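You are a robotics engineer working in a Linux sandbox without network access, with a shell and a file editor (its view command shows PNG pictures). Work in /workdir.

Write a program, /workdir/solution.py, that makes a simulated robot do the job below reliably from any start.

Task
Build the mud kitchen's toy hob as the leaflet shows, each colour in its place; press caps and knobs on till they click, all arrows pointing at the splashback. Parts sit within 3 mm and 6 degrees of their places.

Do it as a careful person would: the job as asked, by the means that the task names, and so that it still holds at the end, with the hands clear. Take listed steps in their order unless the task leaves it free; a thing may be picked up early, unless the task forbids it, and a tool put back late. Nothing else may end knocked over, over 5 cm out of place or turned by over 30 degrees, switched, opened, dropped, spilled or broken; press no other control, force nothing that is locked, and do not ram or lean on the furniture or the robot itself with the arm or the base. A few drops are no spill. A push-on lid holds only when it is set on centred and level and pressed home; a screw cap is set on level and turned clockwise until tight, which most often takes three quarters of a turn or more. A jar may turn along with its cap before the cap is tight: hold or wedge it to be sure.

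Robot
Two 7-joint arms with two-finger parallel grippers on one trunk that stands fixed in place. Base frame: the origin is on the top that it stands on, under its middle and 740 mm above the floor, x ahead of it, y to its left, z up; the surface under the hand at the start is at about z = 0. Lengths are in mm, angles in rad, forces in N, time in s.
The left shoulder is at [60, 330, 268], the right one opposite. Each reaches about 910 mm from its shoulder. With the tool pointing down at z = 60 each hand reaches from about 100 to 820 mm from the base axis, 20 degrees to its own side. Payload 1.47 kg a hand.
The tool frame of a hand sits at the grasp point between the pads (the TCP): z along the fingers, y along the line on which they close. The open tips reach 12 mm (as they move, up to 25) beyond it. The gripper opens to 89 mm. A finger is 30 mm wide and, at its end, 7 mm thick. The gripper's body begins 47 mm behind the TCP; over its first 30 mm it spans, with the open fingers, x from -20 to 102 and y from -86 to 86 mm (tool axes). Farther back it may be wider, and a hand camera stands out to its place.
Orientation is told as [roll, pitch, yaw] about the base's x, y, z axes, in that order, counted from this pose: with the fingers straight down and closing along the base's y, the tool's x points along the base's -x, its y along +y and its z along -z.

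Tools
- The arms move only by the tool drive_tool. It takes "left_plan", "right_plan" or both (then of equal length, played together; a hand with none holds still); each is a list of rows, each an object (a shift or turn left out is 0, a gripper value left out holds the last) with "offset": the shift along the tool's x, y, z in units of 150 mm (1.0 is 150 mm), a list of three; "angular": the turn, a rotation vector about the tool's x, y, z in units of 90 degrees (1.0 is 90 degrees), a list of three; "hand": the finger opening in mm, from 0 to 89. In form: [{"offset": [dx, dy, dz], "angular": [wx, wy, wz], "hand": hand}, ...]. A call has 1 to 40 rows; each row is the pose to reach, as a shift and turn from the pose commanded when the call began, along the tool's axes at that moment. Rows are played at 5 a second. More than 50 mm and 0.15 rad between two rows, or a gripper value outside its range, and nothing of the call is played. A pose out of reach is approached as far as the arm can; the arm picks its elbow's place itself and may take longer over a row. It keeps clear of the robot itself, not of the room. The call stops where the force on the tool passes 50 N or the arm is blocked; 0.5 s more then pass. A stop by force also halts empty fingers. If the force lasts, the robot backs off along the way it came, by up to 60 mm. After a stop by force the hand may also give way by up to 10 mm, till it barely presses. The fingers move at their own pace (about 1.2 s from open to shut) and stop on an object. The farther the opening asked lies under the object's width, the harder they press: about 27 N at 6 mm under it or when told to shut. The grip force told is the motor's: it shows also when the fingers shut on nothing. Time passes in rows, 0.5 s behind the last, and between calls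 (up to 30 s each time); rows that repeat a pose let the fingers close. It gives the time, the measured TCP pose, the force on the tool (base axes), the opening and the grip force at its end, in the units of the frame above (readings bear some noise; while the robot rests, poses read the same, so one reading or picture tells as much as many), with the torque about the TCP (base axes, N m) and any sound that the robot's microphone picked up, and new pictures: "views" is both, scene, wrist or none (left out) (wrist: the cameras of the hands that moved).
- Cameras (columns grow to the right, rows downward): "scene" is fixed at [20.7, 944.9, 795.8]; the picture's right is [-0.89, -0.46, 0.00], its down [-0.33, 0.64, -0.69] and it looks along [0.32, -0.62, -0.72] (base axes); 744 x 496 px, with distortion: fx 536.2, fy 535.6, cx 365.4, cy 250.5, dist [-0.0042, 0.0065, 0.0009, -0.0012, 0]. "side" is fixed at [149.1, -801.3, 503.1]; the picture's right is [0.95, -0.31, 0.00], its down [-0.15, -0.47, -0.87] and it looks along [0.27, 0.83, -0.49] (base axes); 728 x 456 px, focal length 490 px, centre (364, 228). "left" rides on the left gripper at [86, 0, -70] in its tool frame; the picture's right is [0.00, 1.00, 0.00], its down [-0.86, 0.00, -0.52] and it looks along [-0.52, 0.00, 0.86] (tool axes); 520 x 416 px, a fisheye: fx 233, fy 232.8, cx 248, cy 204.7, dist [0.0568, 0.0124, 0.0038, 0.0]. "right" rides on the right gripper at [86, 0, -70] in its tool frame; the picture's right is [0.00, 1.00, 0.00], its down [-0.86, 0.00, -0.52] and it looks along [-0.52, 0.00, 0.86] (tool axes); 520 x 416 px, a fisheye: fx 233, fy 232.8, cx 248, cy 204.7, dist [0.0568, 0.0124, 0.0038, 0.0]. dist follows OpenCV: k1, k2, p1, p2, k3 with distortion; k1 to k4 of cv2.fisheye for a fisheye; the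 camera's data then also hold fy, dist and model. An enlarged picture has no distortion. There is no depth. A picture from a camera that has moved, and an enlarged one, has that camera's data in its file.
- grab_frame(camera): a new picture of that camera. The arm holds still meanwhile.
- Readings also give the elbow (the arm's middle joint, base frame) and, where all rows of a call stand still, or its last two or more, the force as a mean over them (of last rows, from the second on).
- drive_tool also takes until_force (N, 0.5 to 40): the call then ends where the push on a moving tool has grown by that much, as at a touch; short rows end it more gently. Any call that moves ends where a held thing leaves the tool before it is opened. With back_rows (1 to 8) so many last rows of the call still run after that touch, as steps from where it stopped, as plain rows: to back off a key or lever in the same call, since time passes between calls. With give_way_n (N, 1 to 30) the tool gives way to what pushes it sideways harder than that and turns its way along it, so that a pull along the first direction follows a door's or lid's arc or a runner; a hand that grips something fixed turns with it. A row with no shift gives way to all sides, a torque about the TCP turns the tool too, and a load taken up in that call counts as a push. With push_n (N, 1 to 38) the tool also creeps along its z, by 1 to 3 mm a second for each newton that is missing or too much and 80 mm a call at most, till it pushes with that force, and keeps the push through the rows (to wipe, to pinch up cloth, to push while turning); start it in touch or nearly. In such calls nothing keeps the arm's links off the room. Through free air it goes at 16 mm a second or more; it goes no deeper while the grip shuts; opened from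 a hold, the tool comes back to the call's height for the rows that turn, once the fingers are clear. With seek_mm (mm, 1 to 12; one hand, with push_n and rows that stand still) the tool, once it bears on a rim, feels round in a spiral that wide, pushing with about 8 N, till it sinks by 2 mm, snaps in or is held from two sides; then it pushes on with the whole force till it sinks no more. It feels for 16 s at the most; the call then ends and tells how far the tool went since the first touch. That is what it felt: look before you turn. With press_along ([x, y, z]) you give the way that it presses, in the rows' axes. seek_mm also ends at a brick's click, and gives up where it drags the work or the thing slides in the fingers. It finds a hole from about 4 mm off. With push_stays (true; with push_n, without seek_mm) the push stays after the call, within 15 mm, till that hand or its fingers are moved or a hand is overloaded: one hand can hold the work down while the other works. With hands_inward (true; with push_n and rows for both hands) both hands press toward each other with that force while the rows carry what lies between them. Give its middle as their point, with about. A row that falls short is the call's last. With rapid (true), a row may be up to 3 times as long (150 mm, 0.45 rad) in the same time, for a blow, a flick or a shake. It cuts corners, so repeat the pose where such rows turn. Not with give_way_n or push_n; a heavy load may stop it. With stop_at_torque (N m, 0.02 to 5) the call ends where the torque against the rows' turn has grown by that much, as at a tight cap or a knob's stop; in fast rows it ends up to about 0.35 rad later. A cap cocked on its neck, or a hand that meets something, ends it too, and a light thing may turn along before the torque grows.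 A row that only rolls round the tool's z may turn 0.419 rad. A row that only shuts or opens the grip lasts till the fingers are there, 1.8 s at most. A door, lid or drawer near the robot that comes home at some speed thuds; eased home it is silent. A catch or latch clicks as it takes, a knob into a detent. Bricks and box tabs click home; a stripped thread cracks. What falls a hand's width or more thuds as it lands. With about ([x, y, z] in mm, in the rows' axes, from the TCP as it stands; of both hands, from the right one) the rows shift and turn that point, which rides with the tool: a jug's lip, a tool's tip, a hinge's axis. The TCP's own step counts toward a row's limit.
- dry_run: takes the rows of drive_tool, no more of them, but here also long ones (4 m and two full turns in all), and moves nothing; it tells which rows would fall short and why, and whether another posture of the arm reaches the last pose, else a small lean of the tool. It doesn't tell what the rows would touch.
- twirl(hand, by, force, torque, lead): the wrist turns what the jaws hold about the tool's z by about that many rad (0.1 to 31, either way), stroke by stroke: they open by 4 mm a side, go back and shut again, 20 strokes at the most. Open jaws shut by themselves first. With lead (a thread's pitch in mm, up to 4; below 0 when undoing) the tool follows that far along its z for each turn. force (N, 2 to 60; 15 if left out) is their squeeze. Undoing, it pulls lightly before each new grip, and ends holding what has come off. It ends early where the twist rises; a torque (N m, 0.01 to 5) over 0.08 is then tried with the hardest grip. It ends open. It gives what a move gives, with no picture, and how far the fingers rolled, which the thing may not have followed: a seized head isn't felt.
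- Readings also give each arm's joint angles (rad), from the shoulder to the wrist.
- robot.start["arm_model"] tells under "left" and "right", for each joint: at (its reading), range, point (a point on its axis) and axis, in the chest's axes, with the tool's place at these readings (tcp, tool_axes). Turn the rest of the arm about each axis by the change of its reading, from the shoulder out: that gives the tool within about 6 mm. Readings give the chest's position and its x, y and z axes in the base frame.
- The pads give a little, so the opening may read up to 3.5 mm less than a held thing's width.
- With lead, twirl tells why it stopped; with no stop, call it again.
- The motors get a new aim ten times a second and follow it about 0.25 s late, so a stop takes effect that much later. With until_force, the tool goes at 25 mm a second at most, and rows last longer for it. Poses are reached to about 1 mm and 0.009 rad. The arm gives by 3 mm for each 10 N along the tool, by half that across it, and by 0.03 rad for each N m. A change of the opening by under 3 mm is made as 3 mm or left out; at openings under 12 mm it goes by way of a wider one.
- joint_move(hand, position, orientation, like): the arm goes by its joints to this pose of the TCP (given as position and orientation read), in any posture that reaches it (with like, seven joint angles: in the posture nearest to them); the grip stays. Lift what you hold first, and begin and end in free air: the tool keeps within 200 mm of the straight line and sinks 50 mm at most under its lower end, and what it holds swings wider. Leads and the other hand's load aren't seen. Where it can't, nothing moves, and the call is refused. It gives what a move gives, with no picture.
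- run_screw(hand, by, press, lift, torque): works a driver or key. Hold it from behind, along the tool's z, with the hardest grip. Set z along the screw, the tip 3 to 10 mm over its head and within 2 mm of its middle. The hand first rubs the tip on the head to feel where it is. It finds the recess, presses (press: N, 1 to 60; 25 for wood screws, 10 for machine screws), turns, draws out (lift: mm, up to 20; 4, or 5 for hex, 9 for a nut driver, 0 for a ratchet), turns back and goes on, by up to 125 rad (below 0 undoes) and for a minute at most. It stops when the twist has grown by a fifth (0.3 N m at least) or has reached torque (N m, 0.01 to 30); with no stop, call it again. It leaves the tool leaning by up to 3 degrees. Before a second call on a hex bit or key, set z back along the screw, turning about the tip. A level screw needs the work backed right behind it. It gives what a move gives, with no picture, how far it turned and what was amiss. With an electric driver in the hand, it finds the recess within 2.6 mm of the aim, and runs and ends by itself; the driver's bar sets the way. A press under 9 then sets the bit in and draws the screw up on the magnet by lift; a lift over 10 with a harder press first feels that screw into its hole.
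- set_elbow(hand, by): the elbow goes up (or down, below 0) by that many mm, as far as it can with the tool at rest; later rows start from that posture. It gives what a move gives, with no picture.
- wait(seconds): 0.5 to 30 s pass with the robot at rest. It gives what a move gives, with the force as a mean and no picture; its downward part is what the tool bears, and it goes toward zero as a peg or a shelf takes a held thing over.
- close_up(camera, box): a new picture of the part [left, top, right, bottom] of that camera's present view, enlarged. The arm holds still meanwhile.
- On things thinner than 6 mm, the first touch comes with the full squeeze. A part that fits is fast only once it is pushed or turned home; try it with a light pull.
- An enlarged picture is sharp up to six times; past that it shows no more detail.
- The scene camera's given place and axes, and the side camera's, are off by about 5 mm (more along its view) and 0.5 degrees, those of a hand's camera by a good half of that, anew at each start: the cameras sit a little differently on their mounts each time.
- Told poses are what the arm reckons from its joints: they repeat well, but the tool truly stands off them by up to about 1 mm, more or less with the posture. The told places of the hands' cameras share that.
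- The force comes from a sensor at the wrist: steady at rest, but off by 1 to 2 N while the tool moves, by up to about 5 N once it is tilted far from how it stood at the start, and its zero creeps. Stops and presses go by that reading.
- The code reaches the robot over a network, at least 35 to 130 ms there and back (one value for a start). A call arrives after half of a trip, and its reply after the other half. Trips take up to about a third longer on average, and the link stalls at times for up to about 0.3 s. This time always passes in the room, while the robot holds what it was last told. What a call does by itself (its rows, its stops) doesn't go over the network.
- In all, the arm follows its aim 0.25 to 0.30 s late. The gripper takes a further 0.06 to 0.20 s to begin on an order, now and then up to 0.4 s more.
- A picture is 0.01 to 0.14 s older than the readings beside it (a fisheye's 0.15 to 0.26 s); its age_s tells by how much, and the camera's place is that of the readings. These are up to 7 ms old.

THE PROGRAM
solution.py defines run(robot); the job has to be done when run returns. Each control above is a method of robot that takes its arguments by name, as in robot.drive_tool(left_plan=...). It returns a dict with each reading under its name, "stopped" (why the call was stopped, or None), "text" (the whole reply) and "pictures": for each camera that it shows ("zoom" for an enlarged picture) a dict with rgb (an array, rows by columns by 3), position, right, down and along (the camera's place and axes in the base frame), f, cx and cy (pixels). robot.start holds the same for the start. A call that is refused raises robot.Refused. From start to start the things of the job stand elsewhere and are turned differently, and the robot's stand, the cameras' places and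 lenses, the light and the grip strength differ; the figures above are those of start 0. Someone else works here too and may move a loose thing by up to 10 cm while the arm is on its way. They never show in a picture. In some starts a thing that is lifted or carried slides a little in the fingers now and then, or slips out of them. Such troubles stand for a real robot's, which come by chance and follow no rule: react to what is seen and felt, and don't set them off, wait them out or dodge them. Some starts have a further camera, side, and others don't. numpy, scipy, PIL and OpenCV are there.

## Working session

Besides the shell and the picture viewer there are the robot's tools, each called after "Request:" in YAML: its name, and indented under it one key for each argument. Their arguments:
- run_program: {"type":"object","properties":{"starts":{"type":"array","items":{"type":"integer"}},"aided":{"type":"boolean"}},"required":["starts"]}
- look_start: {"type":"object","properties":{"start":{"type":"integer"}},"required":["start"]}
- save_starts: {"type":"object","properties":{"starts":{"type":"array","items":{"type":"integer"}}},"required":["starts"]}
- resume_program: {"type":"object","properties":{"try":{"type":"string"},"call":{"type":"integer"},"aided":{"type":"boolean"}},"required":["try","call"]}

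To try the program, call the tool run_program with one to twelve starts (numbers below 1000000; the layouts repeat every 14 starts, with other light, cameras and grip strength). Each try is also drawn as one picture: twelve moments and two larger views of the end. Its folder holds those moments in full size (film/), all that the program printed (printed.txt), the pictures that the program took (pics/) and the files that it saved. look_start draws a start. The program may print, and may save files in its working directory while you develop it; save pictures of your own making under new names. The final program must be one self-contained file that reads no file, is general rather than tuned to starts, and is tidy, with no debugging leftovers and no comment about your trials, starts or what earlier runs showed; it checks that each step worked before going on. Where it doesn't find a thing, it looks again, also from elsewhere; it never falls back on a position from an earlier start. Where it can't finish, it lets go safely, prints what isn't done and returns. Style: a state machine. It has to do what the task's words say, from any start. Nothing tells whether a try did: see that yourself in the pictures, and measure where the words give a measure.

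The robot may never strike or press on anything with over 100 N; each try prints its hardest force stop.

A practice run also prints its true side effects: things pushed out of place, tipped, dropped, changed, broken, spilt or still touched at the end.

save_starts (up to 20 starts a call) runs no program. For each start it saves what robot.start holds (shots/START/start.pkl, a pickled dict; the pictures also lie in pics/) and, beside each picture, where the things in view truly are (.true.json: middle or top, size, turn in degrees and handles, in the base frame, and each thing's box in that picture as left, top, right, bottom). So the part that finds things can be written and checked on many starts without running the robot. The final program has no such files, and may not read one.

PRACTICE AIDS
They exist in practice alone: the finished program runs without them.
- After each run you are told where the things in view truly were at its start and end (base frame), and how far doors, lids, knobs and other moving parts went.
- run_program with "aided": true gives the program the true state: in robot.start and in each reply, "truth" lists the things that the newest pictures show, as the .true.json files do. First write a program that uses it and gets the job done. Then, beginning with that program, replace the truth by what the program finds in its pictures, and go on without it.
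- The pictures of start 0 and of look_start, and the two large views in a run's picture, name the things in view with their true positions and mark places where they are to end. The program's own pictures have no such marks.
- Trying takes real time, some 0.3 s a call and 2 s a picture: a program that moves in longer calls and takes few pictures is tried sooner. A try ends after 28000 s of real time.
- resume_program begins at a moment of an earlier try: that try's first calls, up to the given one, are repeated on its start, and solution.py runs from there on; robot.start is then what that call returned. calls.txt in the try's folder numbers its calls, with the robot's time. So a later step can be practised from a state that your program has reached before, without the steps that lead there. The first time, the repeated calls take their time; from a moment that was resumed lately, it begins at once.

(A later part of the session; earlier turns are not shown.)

View /tmp/m0.png

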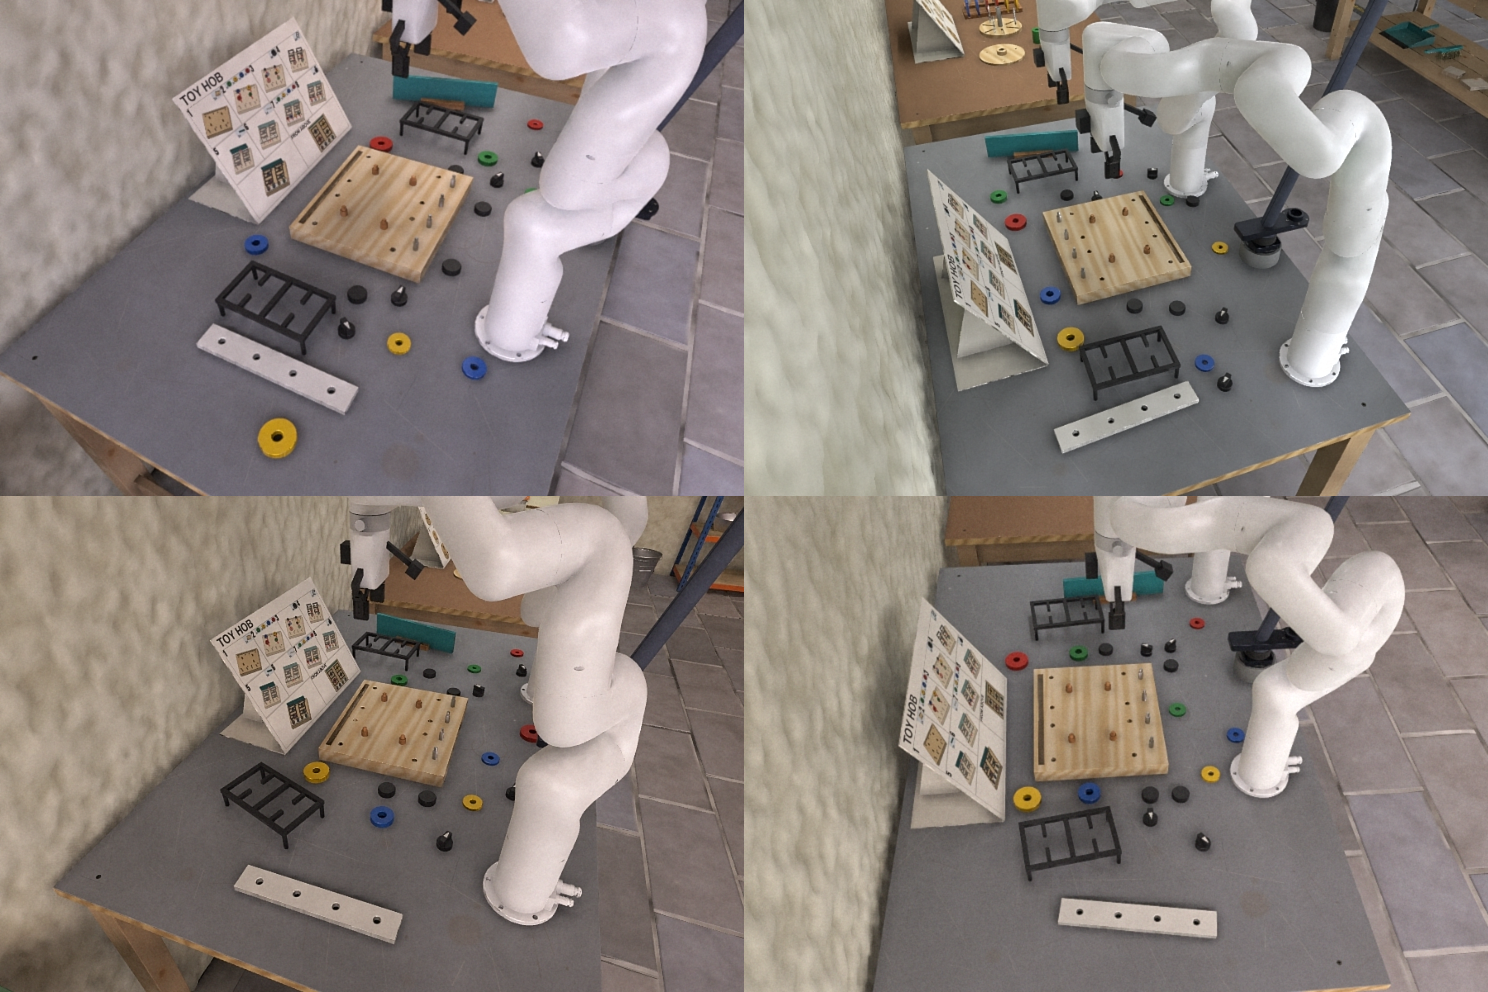

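View /tmp/m1.png

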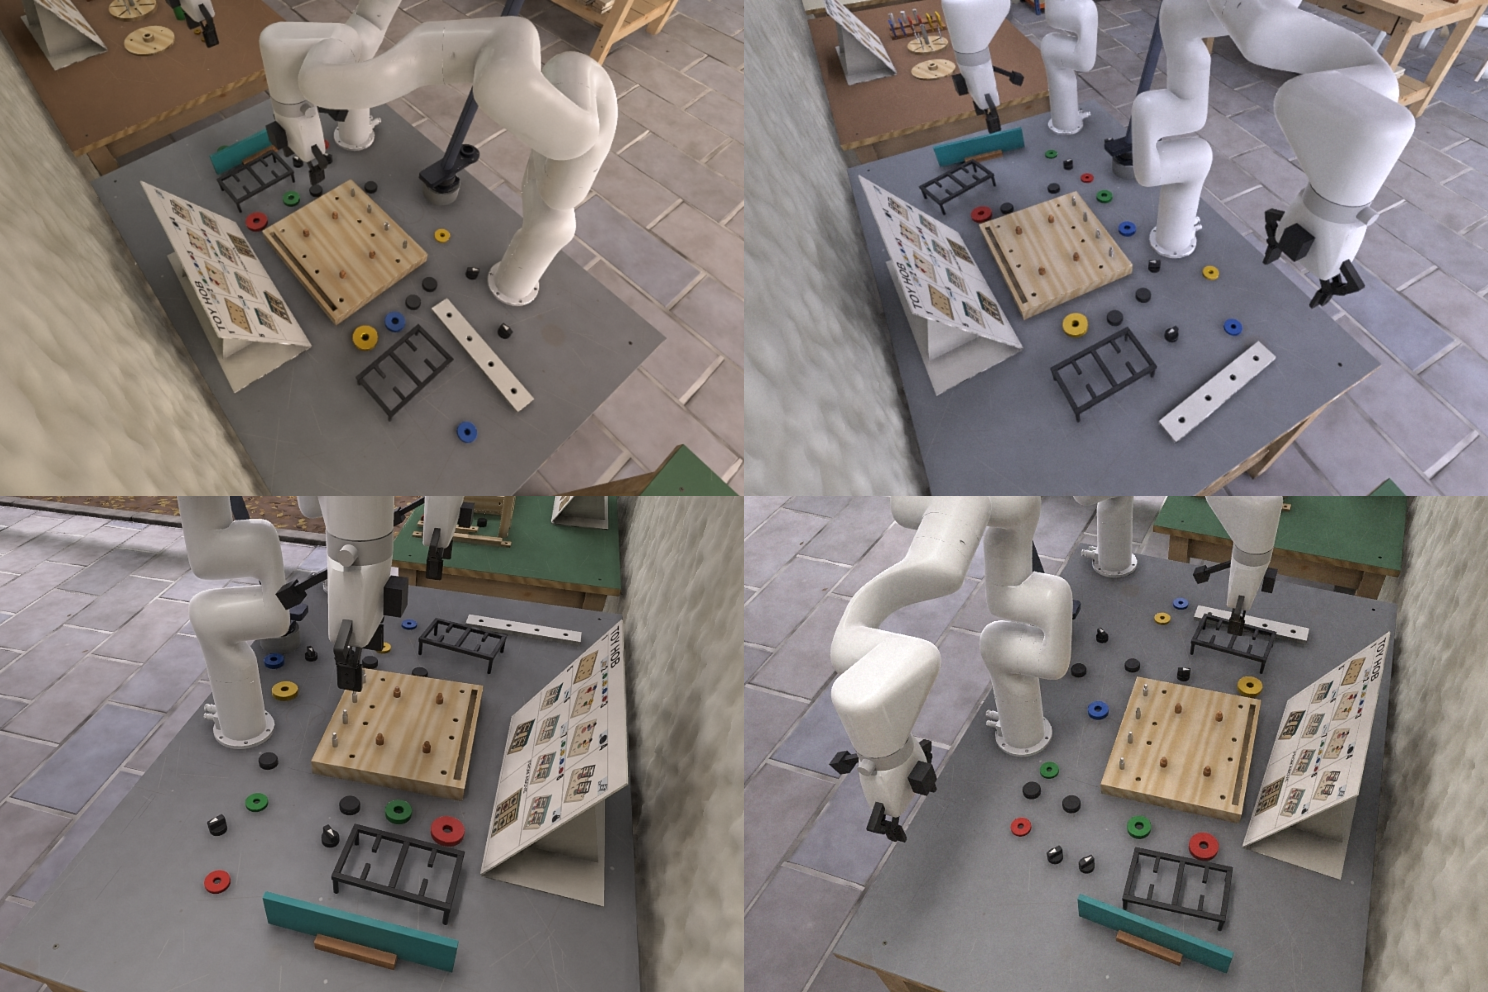

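View /tmp/m2.png

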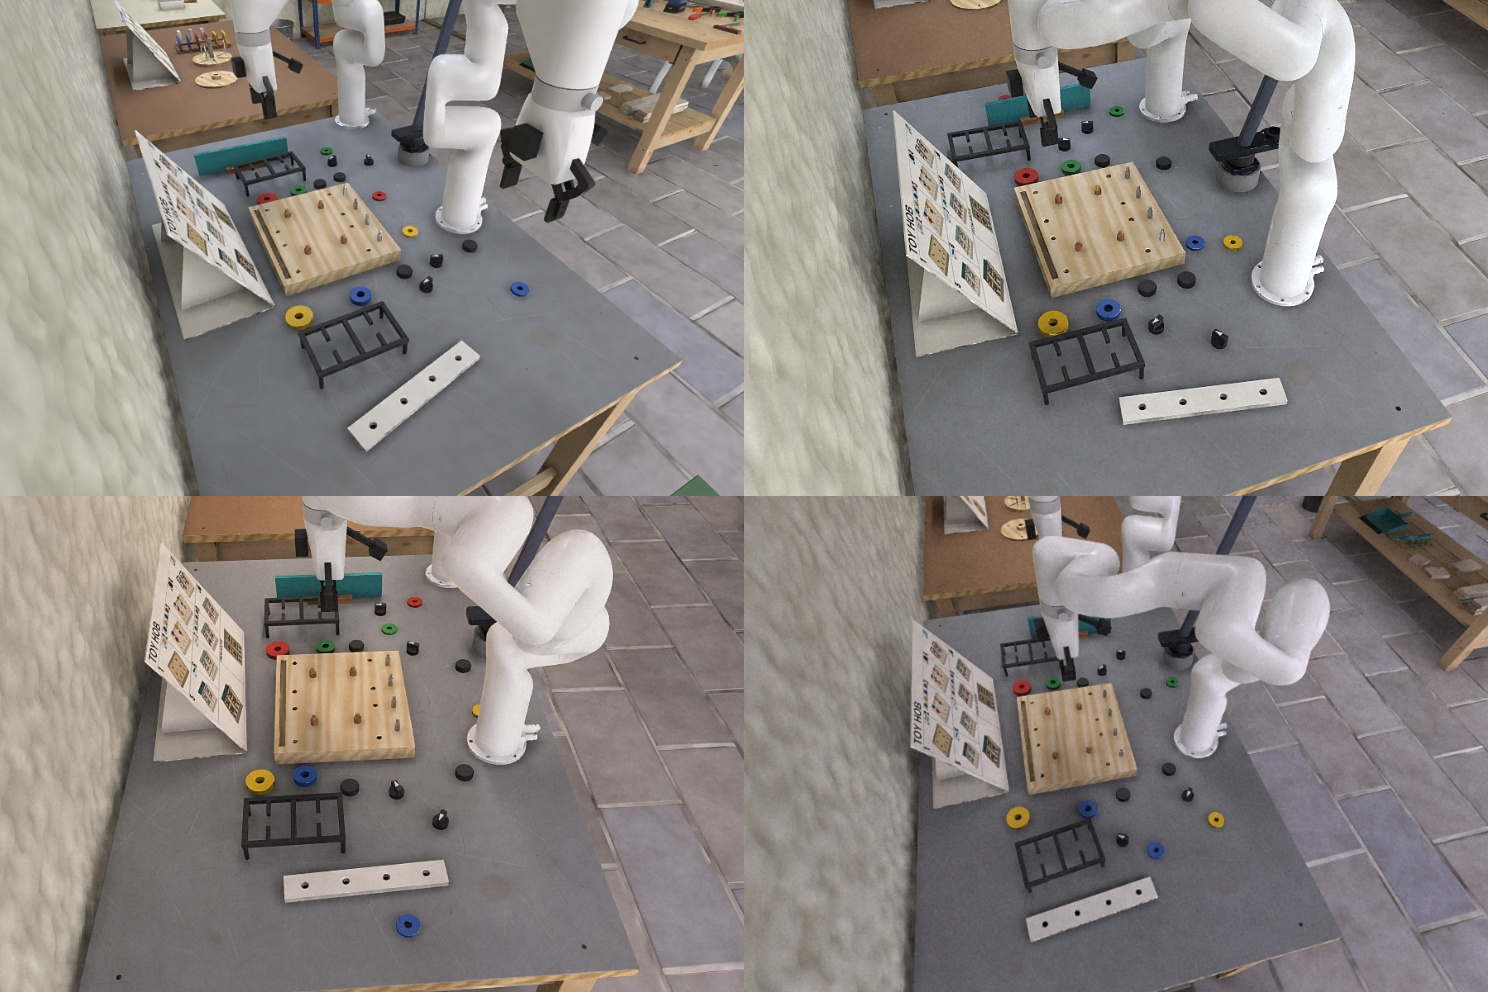

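View /tmp/m3.png

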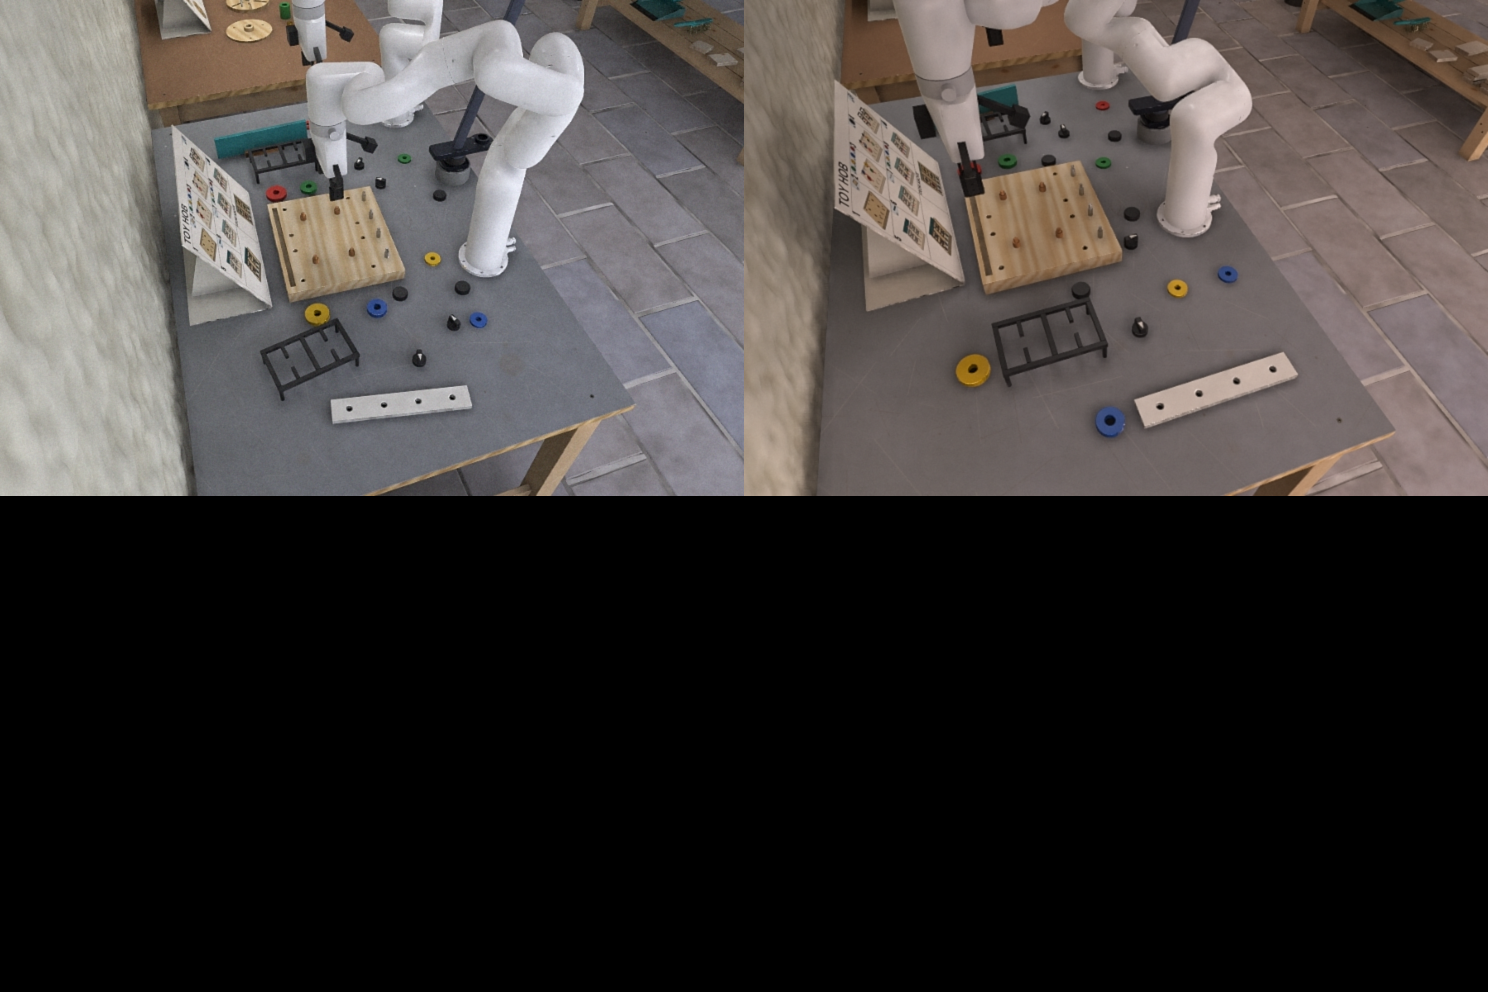

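```bash
cd /workdir; cat > solution.py <<'E'
import numpy as np, time
def run(robot):
    print(dir(robot))
    for cam,box in (('scene',[165,10,365,230]),('left',[140,225,260,310]),('left',[240,225,360,310]),('left',[140,290,260,375]),('left',[240,290,360,375]),
                    ('left',[170,30,400,230]),('scene',[280,135,480,290]),('scene',[320,250,440,360]),('side',[190,220,400,420]),('side',[380,260,560,400])):
        t=time.time()
        r=robot.close_up(camera=cam,box=box)
        print(r['text'][:300], {k:(v if k!='rgb' else v.shape) for k,v in r['pictures']['zoom'].items()}, time.time()-t)
    print(robot.start.get('truth'))
E
```

```text
(no output)
```

Request:
run_program:
  starts: [0]
  aided: true

```text
start 0: the program ran to its end; ended at 1 s after 10 calls; force stops 0; side effects: none; picture: runs/002_start0/film.png
truly, at the start (base frame, mm): toy hob board middle [398.0, 143.0, 33.0], turned -89.0 degrees; red burner ring middle [515.0, -74.0, 7.0], turned -99.0 degrees; blue burner ring middle [587.0, 360.0, 7.0], turned 123.0 degrees; yellow burner ring middle [316.0, 686.0, 7.0], turned 176.0 degrees; green burner ring middle [258.0, -141.0, 7.0], turned 122.0 degrees; black pan support middle [450.0, 485.0, 24.0], turned -91.0 degrees; black pan support middle [403.0, -193.0, 24.0], turned -91.0 degrees; white knob panel middle [391.0, 583.0, 6.0], turned 1.0 degrees; red knob collar middle [195.0, -345.0, 4.0], turned -157.0 degrees; blue knob collar middle [92.0, 432.0, 4.0], turned 141.0 degrees; yellow knob collar middle [225.0, 445.0, 4.0], turned 143.0 degrees; green knob collar middle [123.0, -59.0, 4.0], turned 145.0 degrees; teal splashback middle [454.0, -337.0, 41.0], turned 17.0 degrees; black burner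 cap middle [208.0, 237.0, 7.0], turned -101.0 degrees; black burner cap middle [209.0, 42.0, 7.0], turned -87.0 degrees; black burner cap middle [310.0, -57.0, 7.0], turned -96.0 degrees
truly, at the end (base frame, mm): toy hob board middle [398.0, 143.0, 33.0], turned -89.0 degrees; red burner ring middle [515.0, -74.0, 7.0], turned -99.0 degrees; blue burner ring middle [587.0, 360.0, 7.0], turned 123.0 degrees; yellow burner ring middle [316.0, 686.0, 7.0], turned 176.0 degrees; green burner ring middle [258.0, -141.0, 7.0], turned 122.0 degrees; black pan support middle [450.0, 485.0, 24.0], turned -91.0 degrees; black pan support middle [403.0, -193.0, 24.0], turned -91.0 degrees; white knob panel middle [391.0, 583.0, 6.0], turned 1.0 degrees; red knob collar middle [195.0, -345.0, 4.0], turned -157.0 degrees; blue knob collar middle [92.0, 432.0, 4.0], turned 141.0 degrees; yellow knob collar middle [225.0, 445.0, 4.0], turned 143.0 degrees; green knob collar middle [123.0, -59.0, 4.0], turned 145.0 degrees; teal splashback middle [454.0, -337.0, 41.0], turned 17.0 degrees; black burner cap middle [208.0, 237.0, 7.0], turned -101.0 degrees; black burner cap middle [209.0, 42.0, 7.0], turned -87.0 degrees; black burner cap middle [310.0, -57.0, 7.0], turned -96.0 degrees
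.1]), 'right': array([ 0.9497, -0.3132,  0.    ]), 'down': array([-0.1547, -0.469 , -0.8696]), 'along': array([ 0.2724,  0.8258, -0.4938]), 'f': 1597.5, 'cx': 18.7, 'cy': -104.2, 'age_s': 0.079, 'rgb': (456, 728, 3)} 0.3627345561981201
[{'name': 'toy hob board', 'centre': [398.0, 143.0, 33.0], 'size': [320.0, 290.0, 66.0], 'yaw': -89.0, 'tilt': 0, 'foot_top_z': [0.0, 66.0]}, {'name': 'red burner ring', 'centre': [515.0, -74.0, 7.0], 'size': [58.0, 58.0, 13.0], 'yaw': -99.0, 'tilt': 0, 'foot_top_z': [0.0, 13.0]}, {'name': 'blue burner ring', 'centre': [587.0, 360.0, 7.0], 'size': [48.0, 48.0, 13.0], 'yaw': 123.0, 'tilt': 0, 'foot_top_z': [0.0, 13.0]}, {'name': 'yellow burner ring', 'centre': [316.0, 686.0, 7.0], 'size': [58.0, 58.0, 13.0], 'yaw': 176.0, 'tilt': 0, 'foot_top_z': [0.0, 13.0]}, {'name': 'green burner ring', 'centre': [258.0, -141.0, 7.0], 'size': [48.0, 48.0, 13.0], 'yaw': 122.0, 'tilt': 0, 'foot_top_z': [0.0, 13.0]}, {'name': 'black pan support', 'centre': [450.0, 485.0, 24.0], 'size': [110.0, 186.0, 48.0], 'yaw': -91.0, 'tilt': 0, 'foot_top_z': [0.0, 48.0]}, {'name': 'black pan support', 'centre': [403.0, -193.0, 24.0], 'size': [110.0, 186.0, 48.0], 'yaw': -91.0, 'tilt': 0, 'foot_top_z': [0.0, 48.0]}, {'name': 'white knob panel', 'centre': [391.0, 583.0, 6.0], 'size': [290.0, 48.0, 12.0], 'yaw': 1.0, 'tilt': 0, 'foot_top_z': [0.0, 12.0]}, {'name': 'red knob collar', 'centre': [195.0, -345.0, 4.0], 'size': [41.0, 41.0, 8.0], 'yaw': -157.0, 'tilt': 0, 'foot_top_z': [0.0, 8.0]}, {'name': 'blue knob collar', 'centre': [92.0, 432.0, 4.0], 'size': [41.0, 41.0, 8.0], 'yaw': 141.0, 'tilt': 0, 'foot_top_z': [0.0, 8.0]}, {'name': 'yellow knob collar', 'centre': [225.0, 445.0, 4.0], 'size': [41.0, 41.0, 8.0], 'yaw': 143.0, 'tilt': 0, 'foot_top_z': [0.0, 8.0]}, {'name':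 'green knob collar', 'centre': [123.0, -59.0, 4.0], 'size': [41.0, 41.0, 8.0], 'yaw': 145.0, 'tilt': 0, 'foot_top_z': [0.0, 8.0]}, {'name': 'teal splashback', 'centre': [454.0, -337.0, 41.0], 'size': [280.0, 12.0, 70.0], 'yaw': 17.0, 'tilt': 0, 'foot_top_z': [6.0, 76.0]}, {'name': 'black burner cap', 'centre': [208.0, 237.0, 7.0], 'size': [38.0, 38.0, 14.0], 'yaw': -101.0, 'tilt': 0, 'foot_top_z': [0.0, 14.0]}, {'name': 'black burner cap', 'centre': [209.0, 42.0, 7.0], 'size': [38.0, 38.0, 14.0], 'yaw': -87.0, 'tilt': 0, 'foot_top_z': [0.0, 14.0]}, {'name': 'black burner cap', 'centre': [310.0, -57.0, 7.0], 'size': [38.0, 38.0, 14.0], 'yaw': -96.0, 'tilt': 0, 'foot_top_z': [0.0, 14.0]}]
```

```bash
cd /workdir; ls -R runs; cut -c1-900 runs/002_start0/printed.txt | head -30; cat runs/002_start0/calls.txt
```

```text
runs:
002_start0

runs/002_start0:
calls.txt
film
film.png
pics
printed.txt
solution.py

runs/002_start0/film:
00_0s.png
01_0s.png
02_0s.png
03_0s.png
04_0s.png
05_0s.png
06_1s.png
07_1s.png
08_1s.png
09_1s.png
10_1s.png
11_1s.png

runs/002_start0/pics:
000_left.json
000_left.png
000_right.json
000_right.png
000_scene.json
000_scene.png
000_side.json
000_side.png
001_zoom.json
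001_zoom.png
002_zoom.json
002_zoom.png
003_zoom.json
003_zoom.png
004_zoom.json
004_zoom.png
005_zoom.json
005_zoom.png
006_zoom.json
006_zoom.png
007_zoom.json
007_zoom.png
008_zoom.json
008_zoom.png
009_zoom.json
009_zoom.png
010_zoom.json
010_zoom.png
['Refused', '__class__', '__copy__', '__deepcopy__', '__delattr__', '__dict__', '__dir__', '__doc__', '__eq__', '__firstlineno__', '__format__', '__ge__', '__getattr__', '__getattribute__', '__getstate__', '__gt__', '__hash__', '__init__', '__init_subclass__', '__le__', '__lt__', '__module__', '__ne__', '__new__', '__reduce__', '__reduce_ex__', '__repr__', '__setattr__', '__sizeof__', '__static_attributes__', '__str__', '__subclasshook__', '__weakref__', '_answer', '_n', 'start']
2.27 times; it has an f, cx and cy of its own {'position': array([ 20.7, 944.9, 795.8]), 'right': array([-0.8896, -0.4567,  0.    ]), 'down': array([-0.329 ,  0.6408, -0.6936]), 'along': array([ 0.3168, -0.6171, -0.7203]), 'f': 1215.5, 'cx': 599.2, 'cy': 546.7, 'age_s': 0.098, 'rgb': (500, 744, 3)} 0.6423070430755615
3.86 times; it has an f, cx and cy of its own {'position': array([297.3,  82.1, 402.2]), 'right': array([ 3.0e-04,  1.0e+00, -1.2e-03]), 'down': array([8.558e-01, 3.000e-04, 5.174e-01]), 'along': array([ 0.5175, -0.0012, -0.8558]), 'f': 899.1, 'cx': 470.7, 'cy': -9.4, 'age_s': 0.256, 'rgb': (520, 520, 3)} 0.4416806697845459
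3.83 times; it has an f, cx and cy of its own {'position': array([297.3,  82.1, 402.2]), 'right': array([ 4.0e-04,  1.0e+00, -1.1e-03]), 'down': array([8.558e-01, 2.000e-04, 5.175e-01]), 'along': array([ 0.5175, -0.0012, -0.8558]), 'f': 892.7, 'cx': 32.5, 'cy': -8.7, 'age_s': 0.233, 'rgb': (520, 520, 3)} 0.4307718276977539
3.47 times; it has an f, cx and cy of its own {'position': array([297.3,  82.2, 402.2]), 'right': array([ 4.0e-04,  1.0e+00, -1.1e-03]), 'down': array([8.558e-01, 2.000e-04, 5.175e-01]), 'along': array([ 0.5175, -0.0012, -0.8558]), 'f': 808.2, 'cx': 471.1, 'cy': -265.8, 'age_s': 0.233, 'rgb': (520, 520, 3)} 0.4477076530456543
3.44 times; it has an f, cx and cy of its own {'position': array([297.3,  82.2, 402.2]), 'right': array([ 5.0e-04,  1.0e+00, -1.1e-03]), 'down': array([8.558e-01, 2.000e-04, 5.175e-01]), 'along': array([ 0.5175, -0.0012, -0.8558]), 'f': 802.5, 'cx': 32.1, 'cy': -263.9, 'age_s': 0.232, 'rgb': (520, 520, 3)} 0.43682122230529785
1.71 times; it has an f, cx and cy of its own {'position': array([297.3,  82.2, 402.2]), 'right': array([ 5.0e-04,  1.0e+00, -1.1e-03]), 'down': array([8.557e-01, 1.000e-04, 5.175e-01]), 'along': array([ 0.5175, -0.0012, -0.8557]), 'f': 399.3, 'cx': 163.7, 'cy': 439.9, 'age_s': 0.232, 'rgb': (520, 520, 3)} 0.48637866973876953
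3.22 times; it has an f, cx and cy of its own {'position': array([ 20.7, 944.9, 795.8]), 'right': array([-0.8896, -0.4567,  0.    ]), 'down': array([-0.329 ,  0.6408, -0.6936]), 'along': array([ 0.3168, -0.6171, -0.7203]), 'f': 1726.8, 'cx': 324.5, 'cy': 372.9, 'age_s': 0.073, 'rgb': (500, 744, 3)} 0.49892377853393555
4.54 times; it has an f, cx and cy of its own {'position': array([ 20.7, 944.9, 795.8]), 'right': array([-0.8896, -0.4567,  0.    ]), 'down': array([-0.329 ,  0.6408, -0.6936]), 'along': array([ 0.3168, -0.6171, -0.7203]), 'f': 2436.5, 'cx': 305.6, 'cy': 2.1, 'age_s': 0.083, 'rgb': (500, 744, 3)} 0.5236973762512207
2.28 times; it has an f, cx and cy of its own {'position': array([ 149.1, -801.3,  503.1]), 'right': array([ 0.9497, -0.3132,  0.    ]), 'down': array([-0.1547, -0.469 , -0.8696]), 'along': array([ 0.2724,  0.8258, -0.4938]), 'f': 1118.2, 'cx': 521.3, 'cy': 18.2, 'age_s': 0.089, 'rgb': (456, 728, 3)} 0.6905879974365234
3.26 times; it has an f, cx and cy of its own {'position': array([ 149.1, -801.3,  503.1]), 'right': array([ 0.9497, -0.3132,  0.    ]), 'down': array([-0.1547, -0.469 , -0.8696]), 'along': array([ 0.2724,  0.8258, -0.4938]), 'f': 1597.5, 'cx': 18.7, 'cy': -104.2, 'age_s': 0.079, 'rgb': (456, 728, 3)} 0.3627345561981201
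[{'name': 'toy hob board', 'centre': [398.0, 143.0, 33.0], 'size': [320.0, 290.0, 66.0], 'yaw': -89.0, 'tilt': 0, 'foot_top_z': [0.0, 66.0]}, {'name': 'red burner ring', 'centre': [515.0, -74.0, 7.0], 'size': [58.0, 58.0, 13.0], 'yaw': -99.0, 'tilt': 0, 'foot_top_z': [0.0, 13.0]}, {'name': 'blue burner ring', 'centre': [587.0, 360.0, 7.0], 'size': [48.0, 48.0, 13.0], 'yaw': 123.0, 'tilt': 0, 'foot_top_z': [0.0, 13.0]}, {'name': 'yellow burner ring', 'centre': [316.0, 686.0, 7.0], 'size': [58.0, 58.0, 13.0], 'yaw': 176.0, 'tilt': 0, 'foot_top_z': [0.0, 13.0]}, {'name': 'green burner ring', 'centre': [258.0, -141.0, 7.0], 'size': [48.0, 48.0, 13.0], 'yaw': 122.0, 'tilt': 0, 'foot_top_z': [0.0, 13.0]}, {'name': 'black pan support', 'centre': [450.0, 485.0, 24.0], 'size': [110.0, 186.0, 48.0], 'yaw': -91.0, 'tilt': 0, 'foot_top_z': [0.0, 48.0]}, {'name': 'black pan support', 'centre': [403.0
1 0.1 s close_up
2 0.2 s close_up
3 0.3 s close_up
4 0.4 s close_up
5 0.5 s close_up
6 0.6 s close_up
7 0.7 s close_up
8 0.8 s close_up
9 0.9 s close_up
10 1.0 s close_up
```

```bash
cd /workdir; cat > mont.py <<'E'
import sys
from PIL import Image
out,cols=sys.argv[1],int(sys.argv[2]); ims=[Image.open(f).convert('RGB') for f in sys.argv[3:]]
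w=max(i.width for i in ims);h=max(i.height for i in ims)
m=Image.new('RGB',(w*cols,h*((len(ims)+cols-1)//cols)))
for k,i in enumerate(ims): m.paste(i,((k%cols)*w,(k//cols)*h))
m.save(out)
E
P=runs/002_start0/pics; python3 mont.py /tmp/a.png 2 $P/002_zoom.png $P/003_zoom.png $P/004_zoom.png $P/005_zoom.png; python3 -c "
from PIL import Image
Image.open('/tmp/a.png').rotate(180).save('/tmp/a.png')"; python3 mont.py /tmp/b.png 2 $P/001_zoom.png $P/007_zoom.png $P/008_zoom.png $P/009_zoom.png $P/010_zoom.png $P/006_zoom.png
```

```text
(no output)
```

View /tmp/a.png

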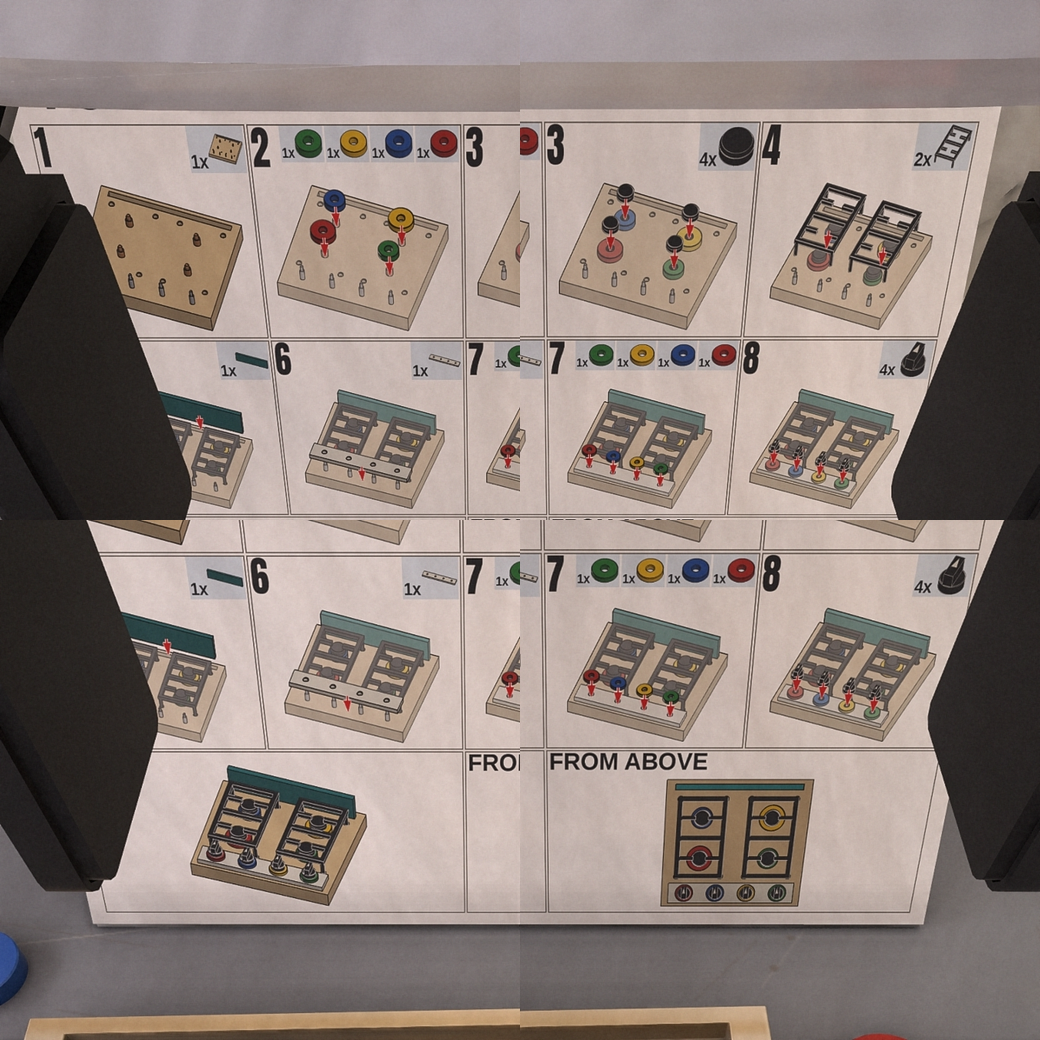

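View /tmp/b.png

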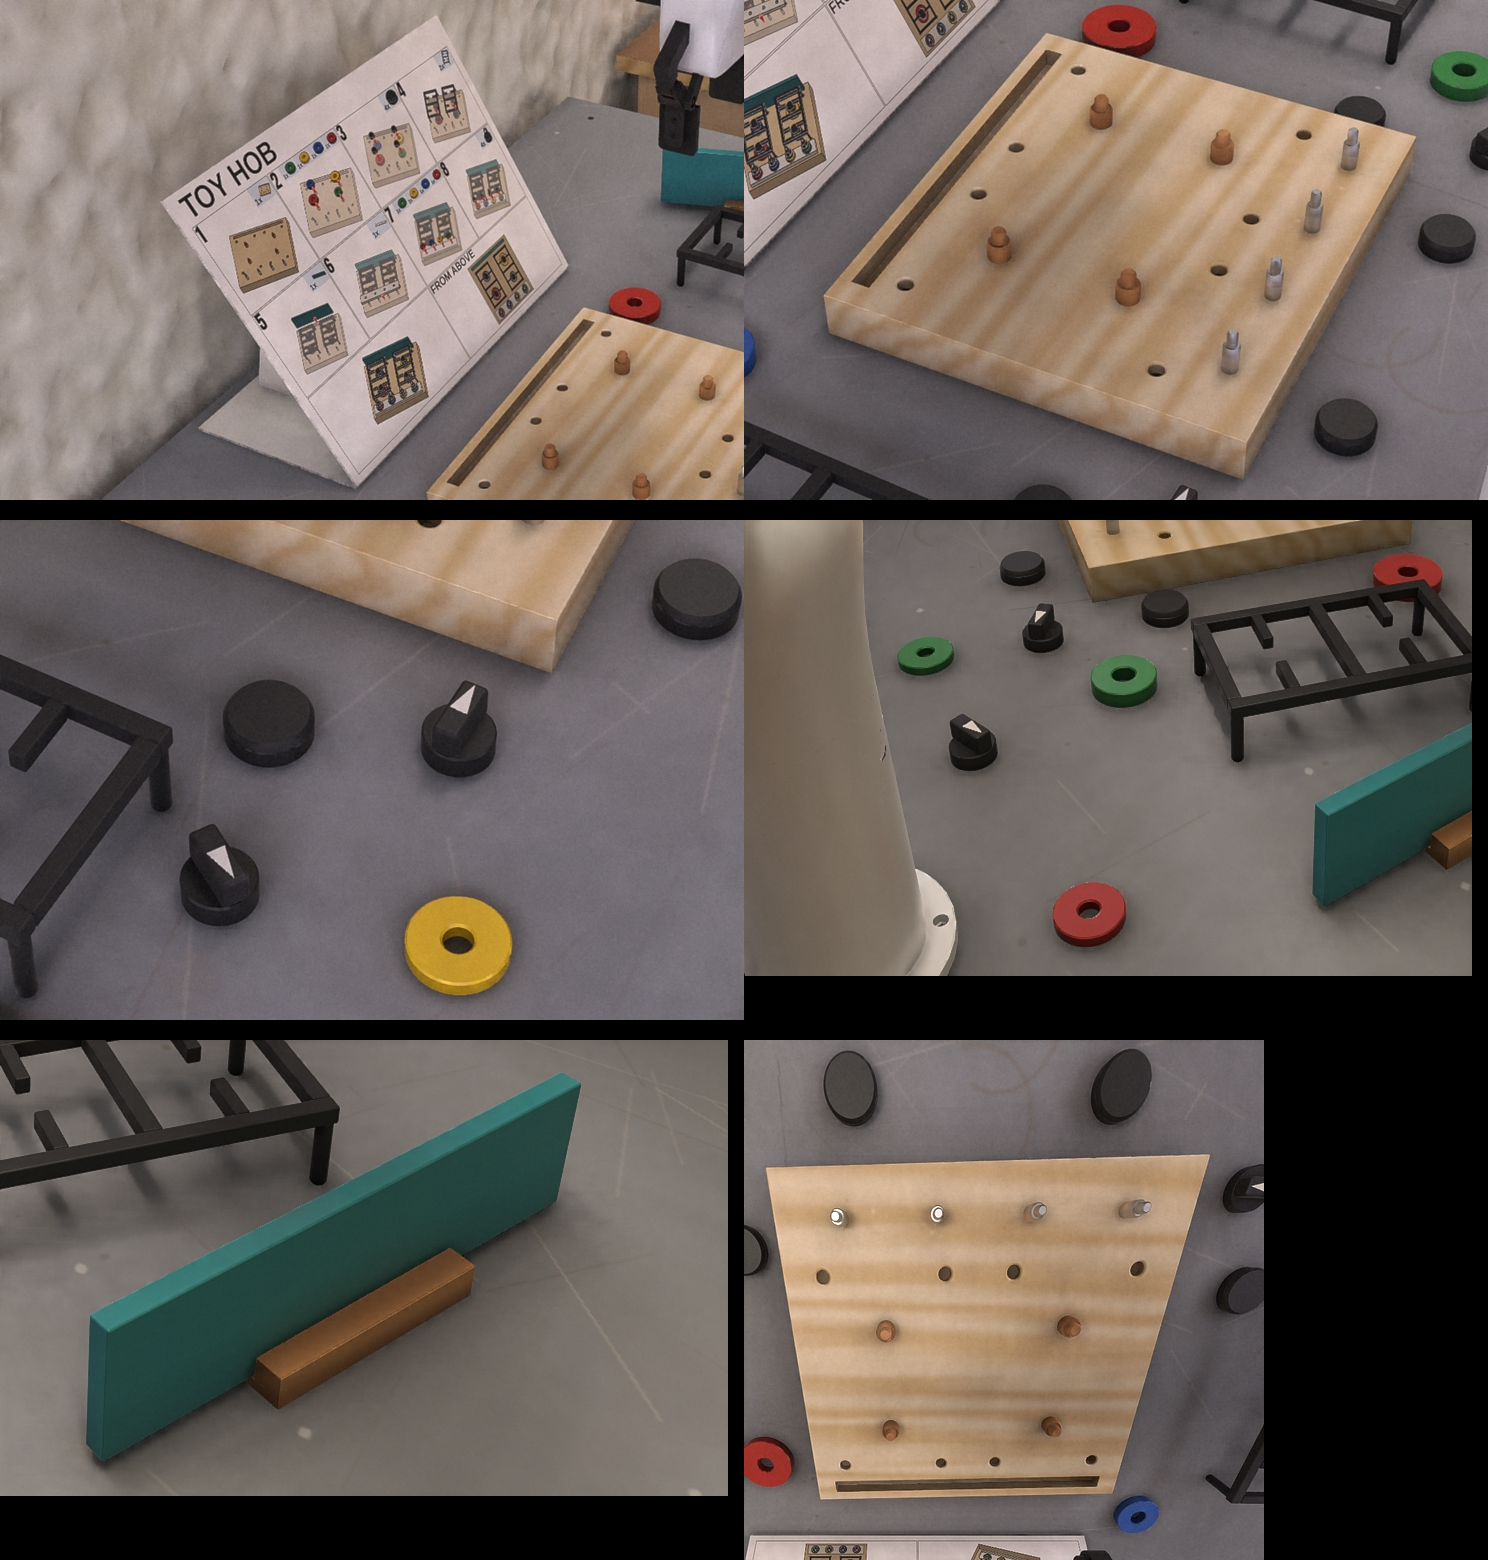

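Request:
save_starts:
  starts: [14,15,16,28,29,1003,1004,1005,5006,5007,5008,77777,88888,99999]

```text
shots/14: start.pkl, pics/000_scene.true.json, pics/000_right.true.json, pics/000_left.true.json, pics/000_side.true.json
shots/15: start.pkl, pics/000_scene.true.json, pics/000_right.true.json, pics/000_left.true.json, pics/000_side.true.json
shots/16: start.pkl, pics/000_scene.true.json, pics/000_right.true.json, pics/000_left.true.json, pics/000_side.true.json
shots/28: start.pkl, pics/000_scene.true.json, pics/000_right.true.json, pics/000_left.true.json, pics/000_side.true.json
shots/29: start.pkl, pics/000_scene.true.json, pics/000_right.true.json, pics/000_left.true.json, pics/000_side.true.json
shots/1003: start.pkl, pics/000_scene.true.json, pics/000_right.true.json, pics/000_left.true.json, pics/000_side.true.json
shots/1004: start.pkl, pics/000_scene.true.json, pics/000_right.true.json, pics/000_left.true.json, pics/000_side.true.json
shots/1005: start.pkl, pics/000_scene.true.json, pics/000_right.true.json, pics/000_left.true.json, pics/000_side.true.json
shots/5006: start.pkl, pics/000_scene.true.json, pics/000_right.true.json, pics/000_left.true.json, pics/000_side.true.json
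shots/5007: start.pkl, pics/000_scene.true.json, pics/000_right.true.json, pics/000_left.true.json, pics/000_side.true.json
shots/5008: start.pkl, pics/000_scene.true.json, pics/000_right.true.json, pics/000_left.true.json, pics/000_side.true.json
shots/77777: start.pkl, pics/000_scene.true.json, pics/000_right.true.json, pics/000_left.true.json, pics/000_side.true.json
shots/88888: start.pkl, pics/000_scene.true.json, pics/000_right.true.json, pics/000_left.true.json, pics/000_side.true.json
shots/99999: start.pkl, pics/000_scene.true.json, pics/000_right.true.json, pics/000_left.true.json, pics/000_side.true.json
```

```bash
cd /workdir; python3 - <<'E'
import pickle,glob,json,os,numpy as np
for i in sorted(int(x) for x in os.listdir('shots')):
    d=pickle.load(open(f'shots/{i}/start.pkl','rb'))
    t=json.load(open(f'shots/{i}/pics/000_scene.true.json'))['things']
    p=d['pictures']
    print(i,i%14,t[0]['centre'],t[0]['yaw'],t[1]['centre'][:2],d['chest position'],d['arm_model']['left']['point'][0],d['left_position'],d['right_position'],[round(d[h+'_orientation'][2],2) for h in('left','right')],'side' in p,p['left']['rgb'].shape[:2],p['left']['f'],p['right']['f'],p['scene']['position'].round())
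E
```

```text
0 0 [398.0, 143.0, 33.0] -89.0 [515.0, -74.0] [0.1, 0.0, 268.1] [60.0, 330.0, 0.0] [383.2, 81.3, 332.4] [400.3, -232.0, 326.6] [-0.0, -0.0] True (416, 520) 233.0 233.0 [ 21. 945. 796.]
1 1 [343.0, -144.0, 33.0] 91.0 [564.0, -315.0] [0.1, 0.1, 268.2] [60.0, 330.0, 0.0] [385.5, -69.1, 331.8] [380.0, -499.1, 272.3] [-0.0, -0.0] True (416, 520) 233.0 233.0 [ 689.  916. 1039.]
2 2 [391.0, -35.0, 33.0] -89.0 [76.0, -135.0] [0.1, 0.0, 268.0] [60.0, 330.0, 0.0] [462.4, -18.7, 326.9] [358.9, -530.5, 356.2] [0.0, 0.0] True (416, 520) 233.0 233.0 [154. 854. 705.]
3 3 [404.0, 152.0, 33.0] -90.0 [595.0, -69.0] [0.0, -0.1, 268.0] [60.0, 330.0, 0.0] [363.8, 144.2, 329.1] [357.6, -159.6, 351.6] [-0.0, 0.0] True (416, 520) 233.0 233.0 [ 451. 1166. 1130.]
4 4 [333.0, -9.0, 33.0] -89.0 [470.0, -222.0] [0.1, 0.1, 268.1] [60.0, 330.0, 0.0] [388.1, -51.4, 320.6] [357.8, -537.7, 357.1] [0.0, 0.0] True (416, 520) 233.0 233.0 [676. 530. 985.]
5 5 [356.0, 208.0, 33.0] -91.0 [475.0, -20.0] [0.0, 0.1, 268.1] [60.0, 330.0, 0.0] [150.6, 720.3, 326.8] [386.8, -59.4, 264.5] [0.0, 0.0] True (416, 520) 233.0 233.0 [598. 932. 837.]
6 6 [381.0, -245.0, 33.0] -88.0 [520.0, -481.0] [0.1, -0.2, 268.0] [60.0, 330.0, 0.0] [390.2, -31.5, 279.3] [379.2, -519.4, 357.0] [0.0, -0.0] True (416, 520) 233.0 233.0 [  576. -1120.   783.]
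7 7 [410.0, -260.0, 33.0] -87.0 [507.0, -489.0] [-0.1, -0.0, 268.1] [60.0, 330.0, 0.0] [460.6, -50.1, 226.6] [68.5, -730.2, 281.8] [-0.0, 0.0] True (416, 520) 233.0 233.0 [  552. -1188.  1161.]
8 8 [421.0, 232.0, 33.0] -92.0 [496.0, 21.0] [-0.0, 0.0, 268.1] [60.0, 330.0, 0.0] [245.9, 684.6, 356.9] [462.8, 8.1, 273.6] [0.0, -0.0] True (416, 520) 233.0 233.0 [ 723. 1055.  733.]
9 9 [372.0, 56.0, 33.0] -90.0 [476.0, -163.0] [-0.0, 0.1, 268.0] [60.0, 330.0, 0.0] [461.8, 28.4, 282.8] [400.1, -452.7, 310.8] [0.0, -0.0] True (416, 520) 233.0 233.0 [ 671. 1084. 1036.]
10 10 [385.0, 200.0, 33.0] -90.0 [531.0, -13.0] [0.1, 0.1, 268.0] [60.0, 330.0, 0.0] [405.0, 224.8, 327.7] [382.6, -85.1, 318.5] [0.0, 0.0] True (416, 520) 233.0 233.0 [ 422. 1313. 1033.]
11 11 [399.0, 241.0, 33.0] -92.0 [522.0, 17.0] [-0.1, -0.1, 268.0] [60.0, 330.0, 0.0] [401.2, 230.7, 288.0] [371.8, -122.1, 319.1] [-0.0, 0.0] True (416, 520) 233.0 233.0 [475. 946. 958.]
12 12 [411.0, 162.0, 33.0] -93.0 [512.0, -69.0] [0.0, 0.0, 267.9] [60.0, 330.0, 0.0] [417.7, 198.1, 247.2] [367.0, -135.4, 333.2] [0.0, 0.0] True (416, 520) 233.0 233.0 [ 655. 1168. 1109.]
13 13 [385.0, 250.0, 33.0] -90.0 [507.0, 14.0] [0.1, -0.1, 268.0] [60.0, 330.0, 0.0] [501.5, 387.4, 292.7] [389.3, -42.0, 324.6] [-0.0, 0.0] True (416, 520) 233.0 233.0 [ 486. 1058.  808.]
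14 0 [398.0, 143.0, 33.0] -89.0 [515.0, -74.0] [-0.1, -0.1, 268.1] [60.0, 330.0, 0.0] [377.9, 102.3, 306.6] [383.5, -259.3, 329.2] [-0.0, -0.0] True (416, 520) 233.0 233.0 [ -32. -472.  916.]
15 1 [343.0, -144.0, 33.0] 91.0 [564.0, -315.0] [0.2, 0.0, 267.9] [60.0, 330.0, 0.0] [456.8, -73.0, 264.3] [388.3, -509.4, 293.3] [0.0, 0.0] True (416, 520) 233.0 233.0 [  457. -1038.  1268.]
16 2 [391.0, -35.0, 33.0] -89.0 [76.0, -135.0] [0.0, -0.1, 268.1] [60.0, 330.0, 0.0] [462.9, -14.1, 328.2] [421.9, -505.6, 341.9] [0.0, -0.0] True (416, 520) 233.0 233.0 [372. 881. 691.]
28 0 [398.0, 143.0, 33.0] -89.0 [515.0, -74.0] [0.2, -0.1, 267.8] [60.0, 330.0, 0.0] [441.7, 138.7, 267.9] [438.0, -260.1, 330.9] [-0.0, -0.0] True (416, 520) 233.0 233.0 [ 87. 953. 813.]
29 1 [343.0, -144.0, 33.0] 91.0 [564.0, -315.0] [0.0, 0.0, 267.9] [60.0, 330.0, 0.0] [389.7, -38.7, 281.2] [397.5, -410.1, 296.0] [0.0, 0.0] True (416, 520) 233.0 233.0 [ 428.  943. 1074.]
1003 9 [372.0, 56.0, 33.0] -90.0 [476.0, -163.0] [-0.0, 0.0, 267.8] [60.0, 330.0, 0.0] [462.9, -7.8, 356.4] [417.4, -416.1, 315.4] [0.0, 0.0] True (416, 520) 233.0 233.0 [707. 741. 860.]
1004 10 [385.0, 200.0, 33.0] -90.0 [531.0, -13.0] [-0.0, 0.1, 267.9] [60.0, 330.0, 0.0] [413.1, 208.2, 252.4] [437.9, -149.9, 264.4] [-0.0, -0.0] True (416, 520) 233.0 233.0 [  36. 1012.  785.]
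1005 11 [399.0, 241.0, 33.0] -92.0 [522.0, 17.0] [-0.0, 0.0, 267.8] [60.0, 330.0, 0.0] [390.5, 248.5, 329.5] [437.9, -150.9, 287.1] [0.0, 0.0] True (416, 520) 233.0 233.0 [708. 966. 848.]
5006 8 [421.0, 232.0, 33.0] -92.0 [496.0, 21.0] [0.0, -0.1, 268.1] [60.0, 330.0, 0.0] [366.7, 282.4, 357.4] [462.8, 0.0, 341.3] [0.0, -0.0] True (416, 520) 233.0 233.0 [ 584. 1317. 1054.]
5007 9 [372.0, 56.0, 33.0] -90.0 [476.0, -163.0] [-0.0, 0.1, 268.2] [60.0, 330.0, 0.0] [462.8, -13.0, 297.5] [410.8, -370.8, 356.8] [0.0, -0.0] True (416, 520) 233.0 233.0 [-137. -463.  967.]
5008 10 [385.0, 200.0, 33.0] -90.0 [531.0, -13.0] [0.0, -0.2, 268.1] [60.0, 330.0, 0.0] [343.9, 187.4, 335.9] [378.5, -100.3, 330.5] [0.0, -0.0] True (416, 520) 233.0 233.0 [-139. -269.  897.]
77777 7 [410.0, -259.0, 33.0] -87.0 [507.0, -489.0] [-0.0, 0.0, 268.0] [60.0, 330.0, 0.0] [385.8, -66.0, 346.5] [68.6, -730.5, 312.1] [0.0, 0.0] True (416, 520) 233.0 233.0 [  649. -1074.   686.]
88888 2 [391.0, -35.0, 33.0] -89.0 [76.0, -135.0] [-0.0, 0.1, 268.2] [60.0, 330.0, 0.0] [456.7, -74.5, 227.2] [373.3, -536.3, 309.4] [0.0, -0.0] True (416, 520) 233.0 233.0 [717. 664. 872.]
99999 11 [399.0, 241.0, 33.0] -92.0 [522.0, 17.0] [0.1, -0.0, 267.9] [60.0, 330.0, 0.0] [395.6, 291.8, 292.4] [457.6, -68.3, 246.9] [0.0, 0.0] True (416, 520) 233.0 233.0 [ 706. 1376.  914.]
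```

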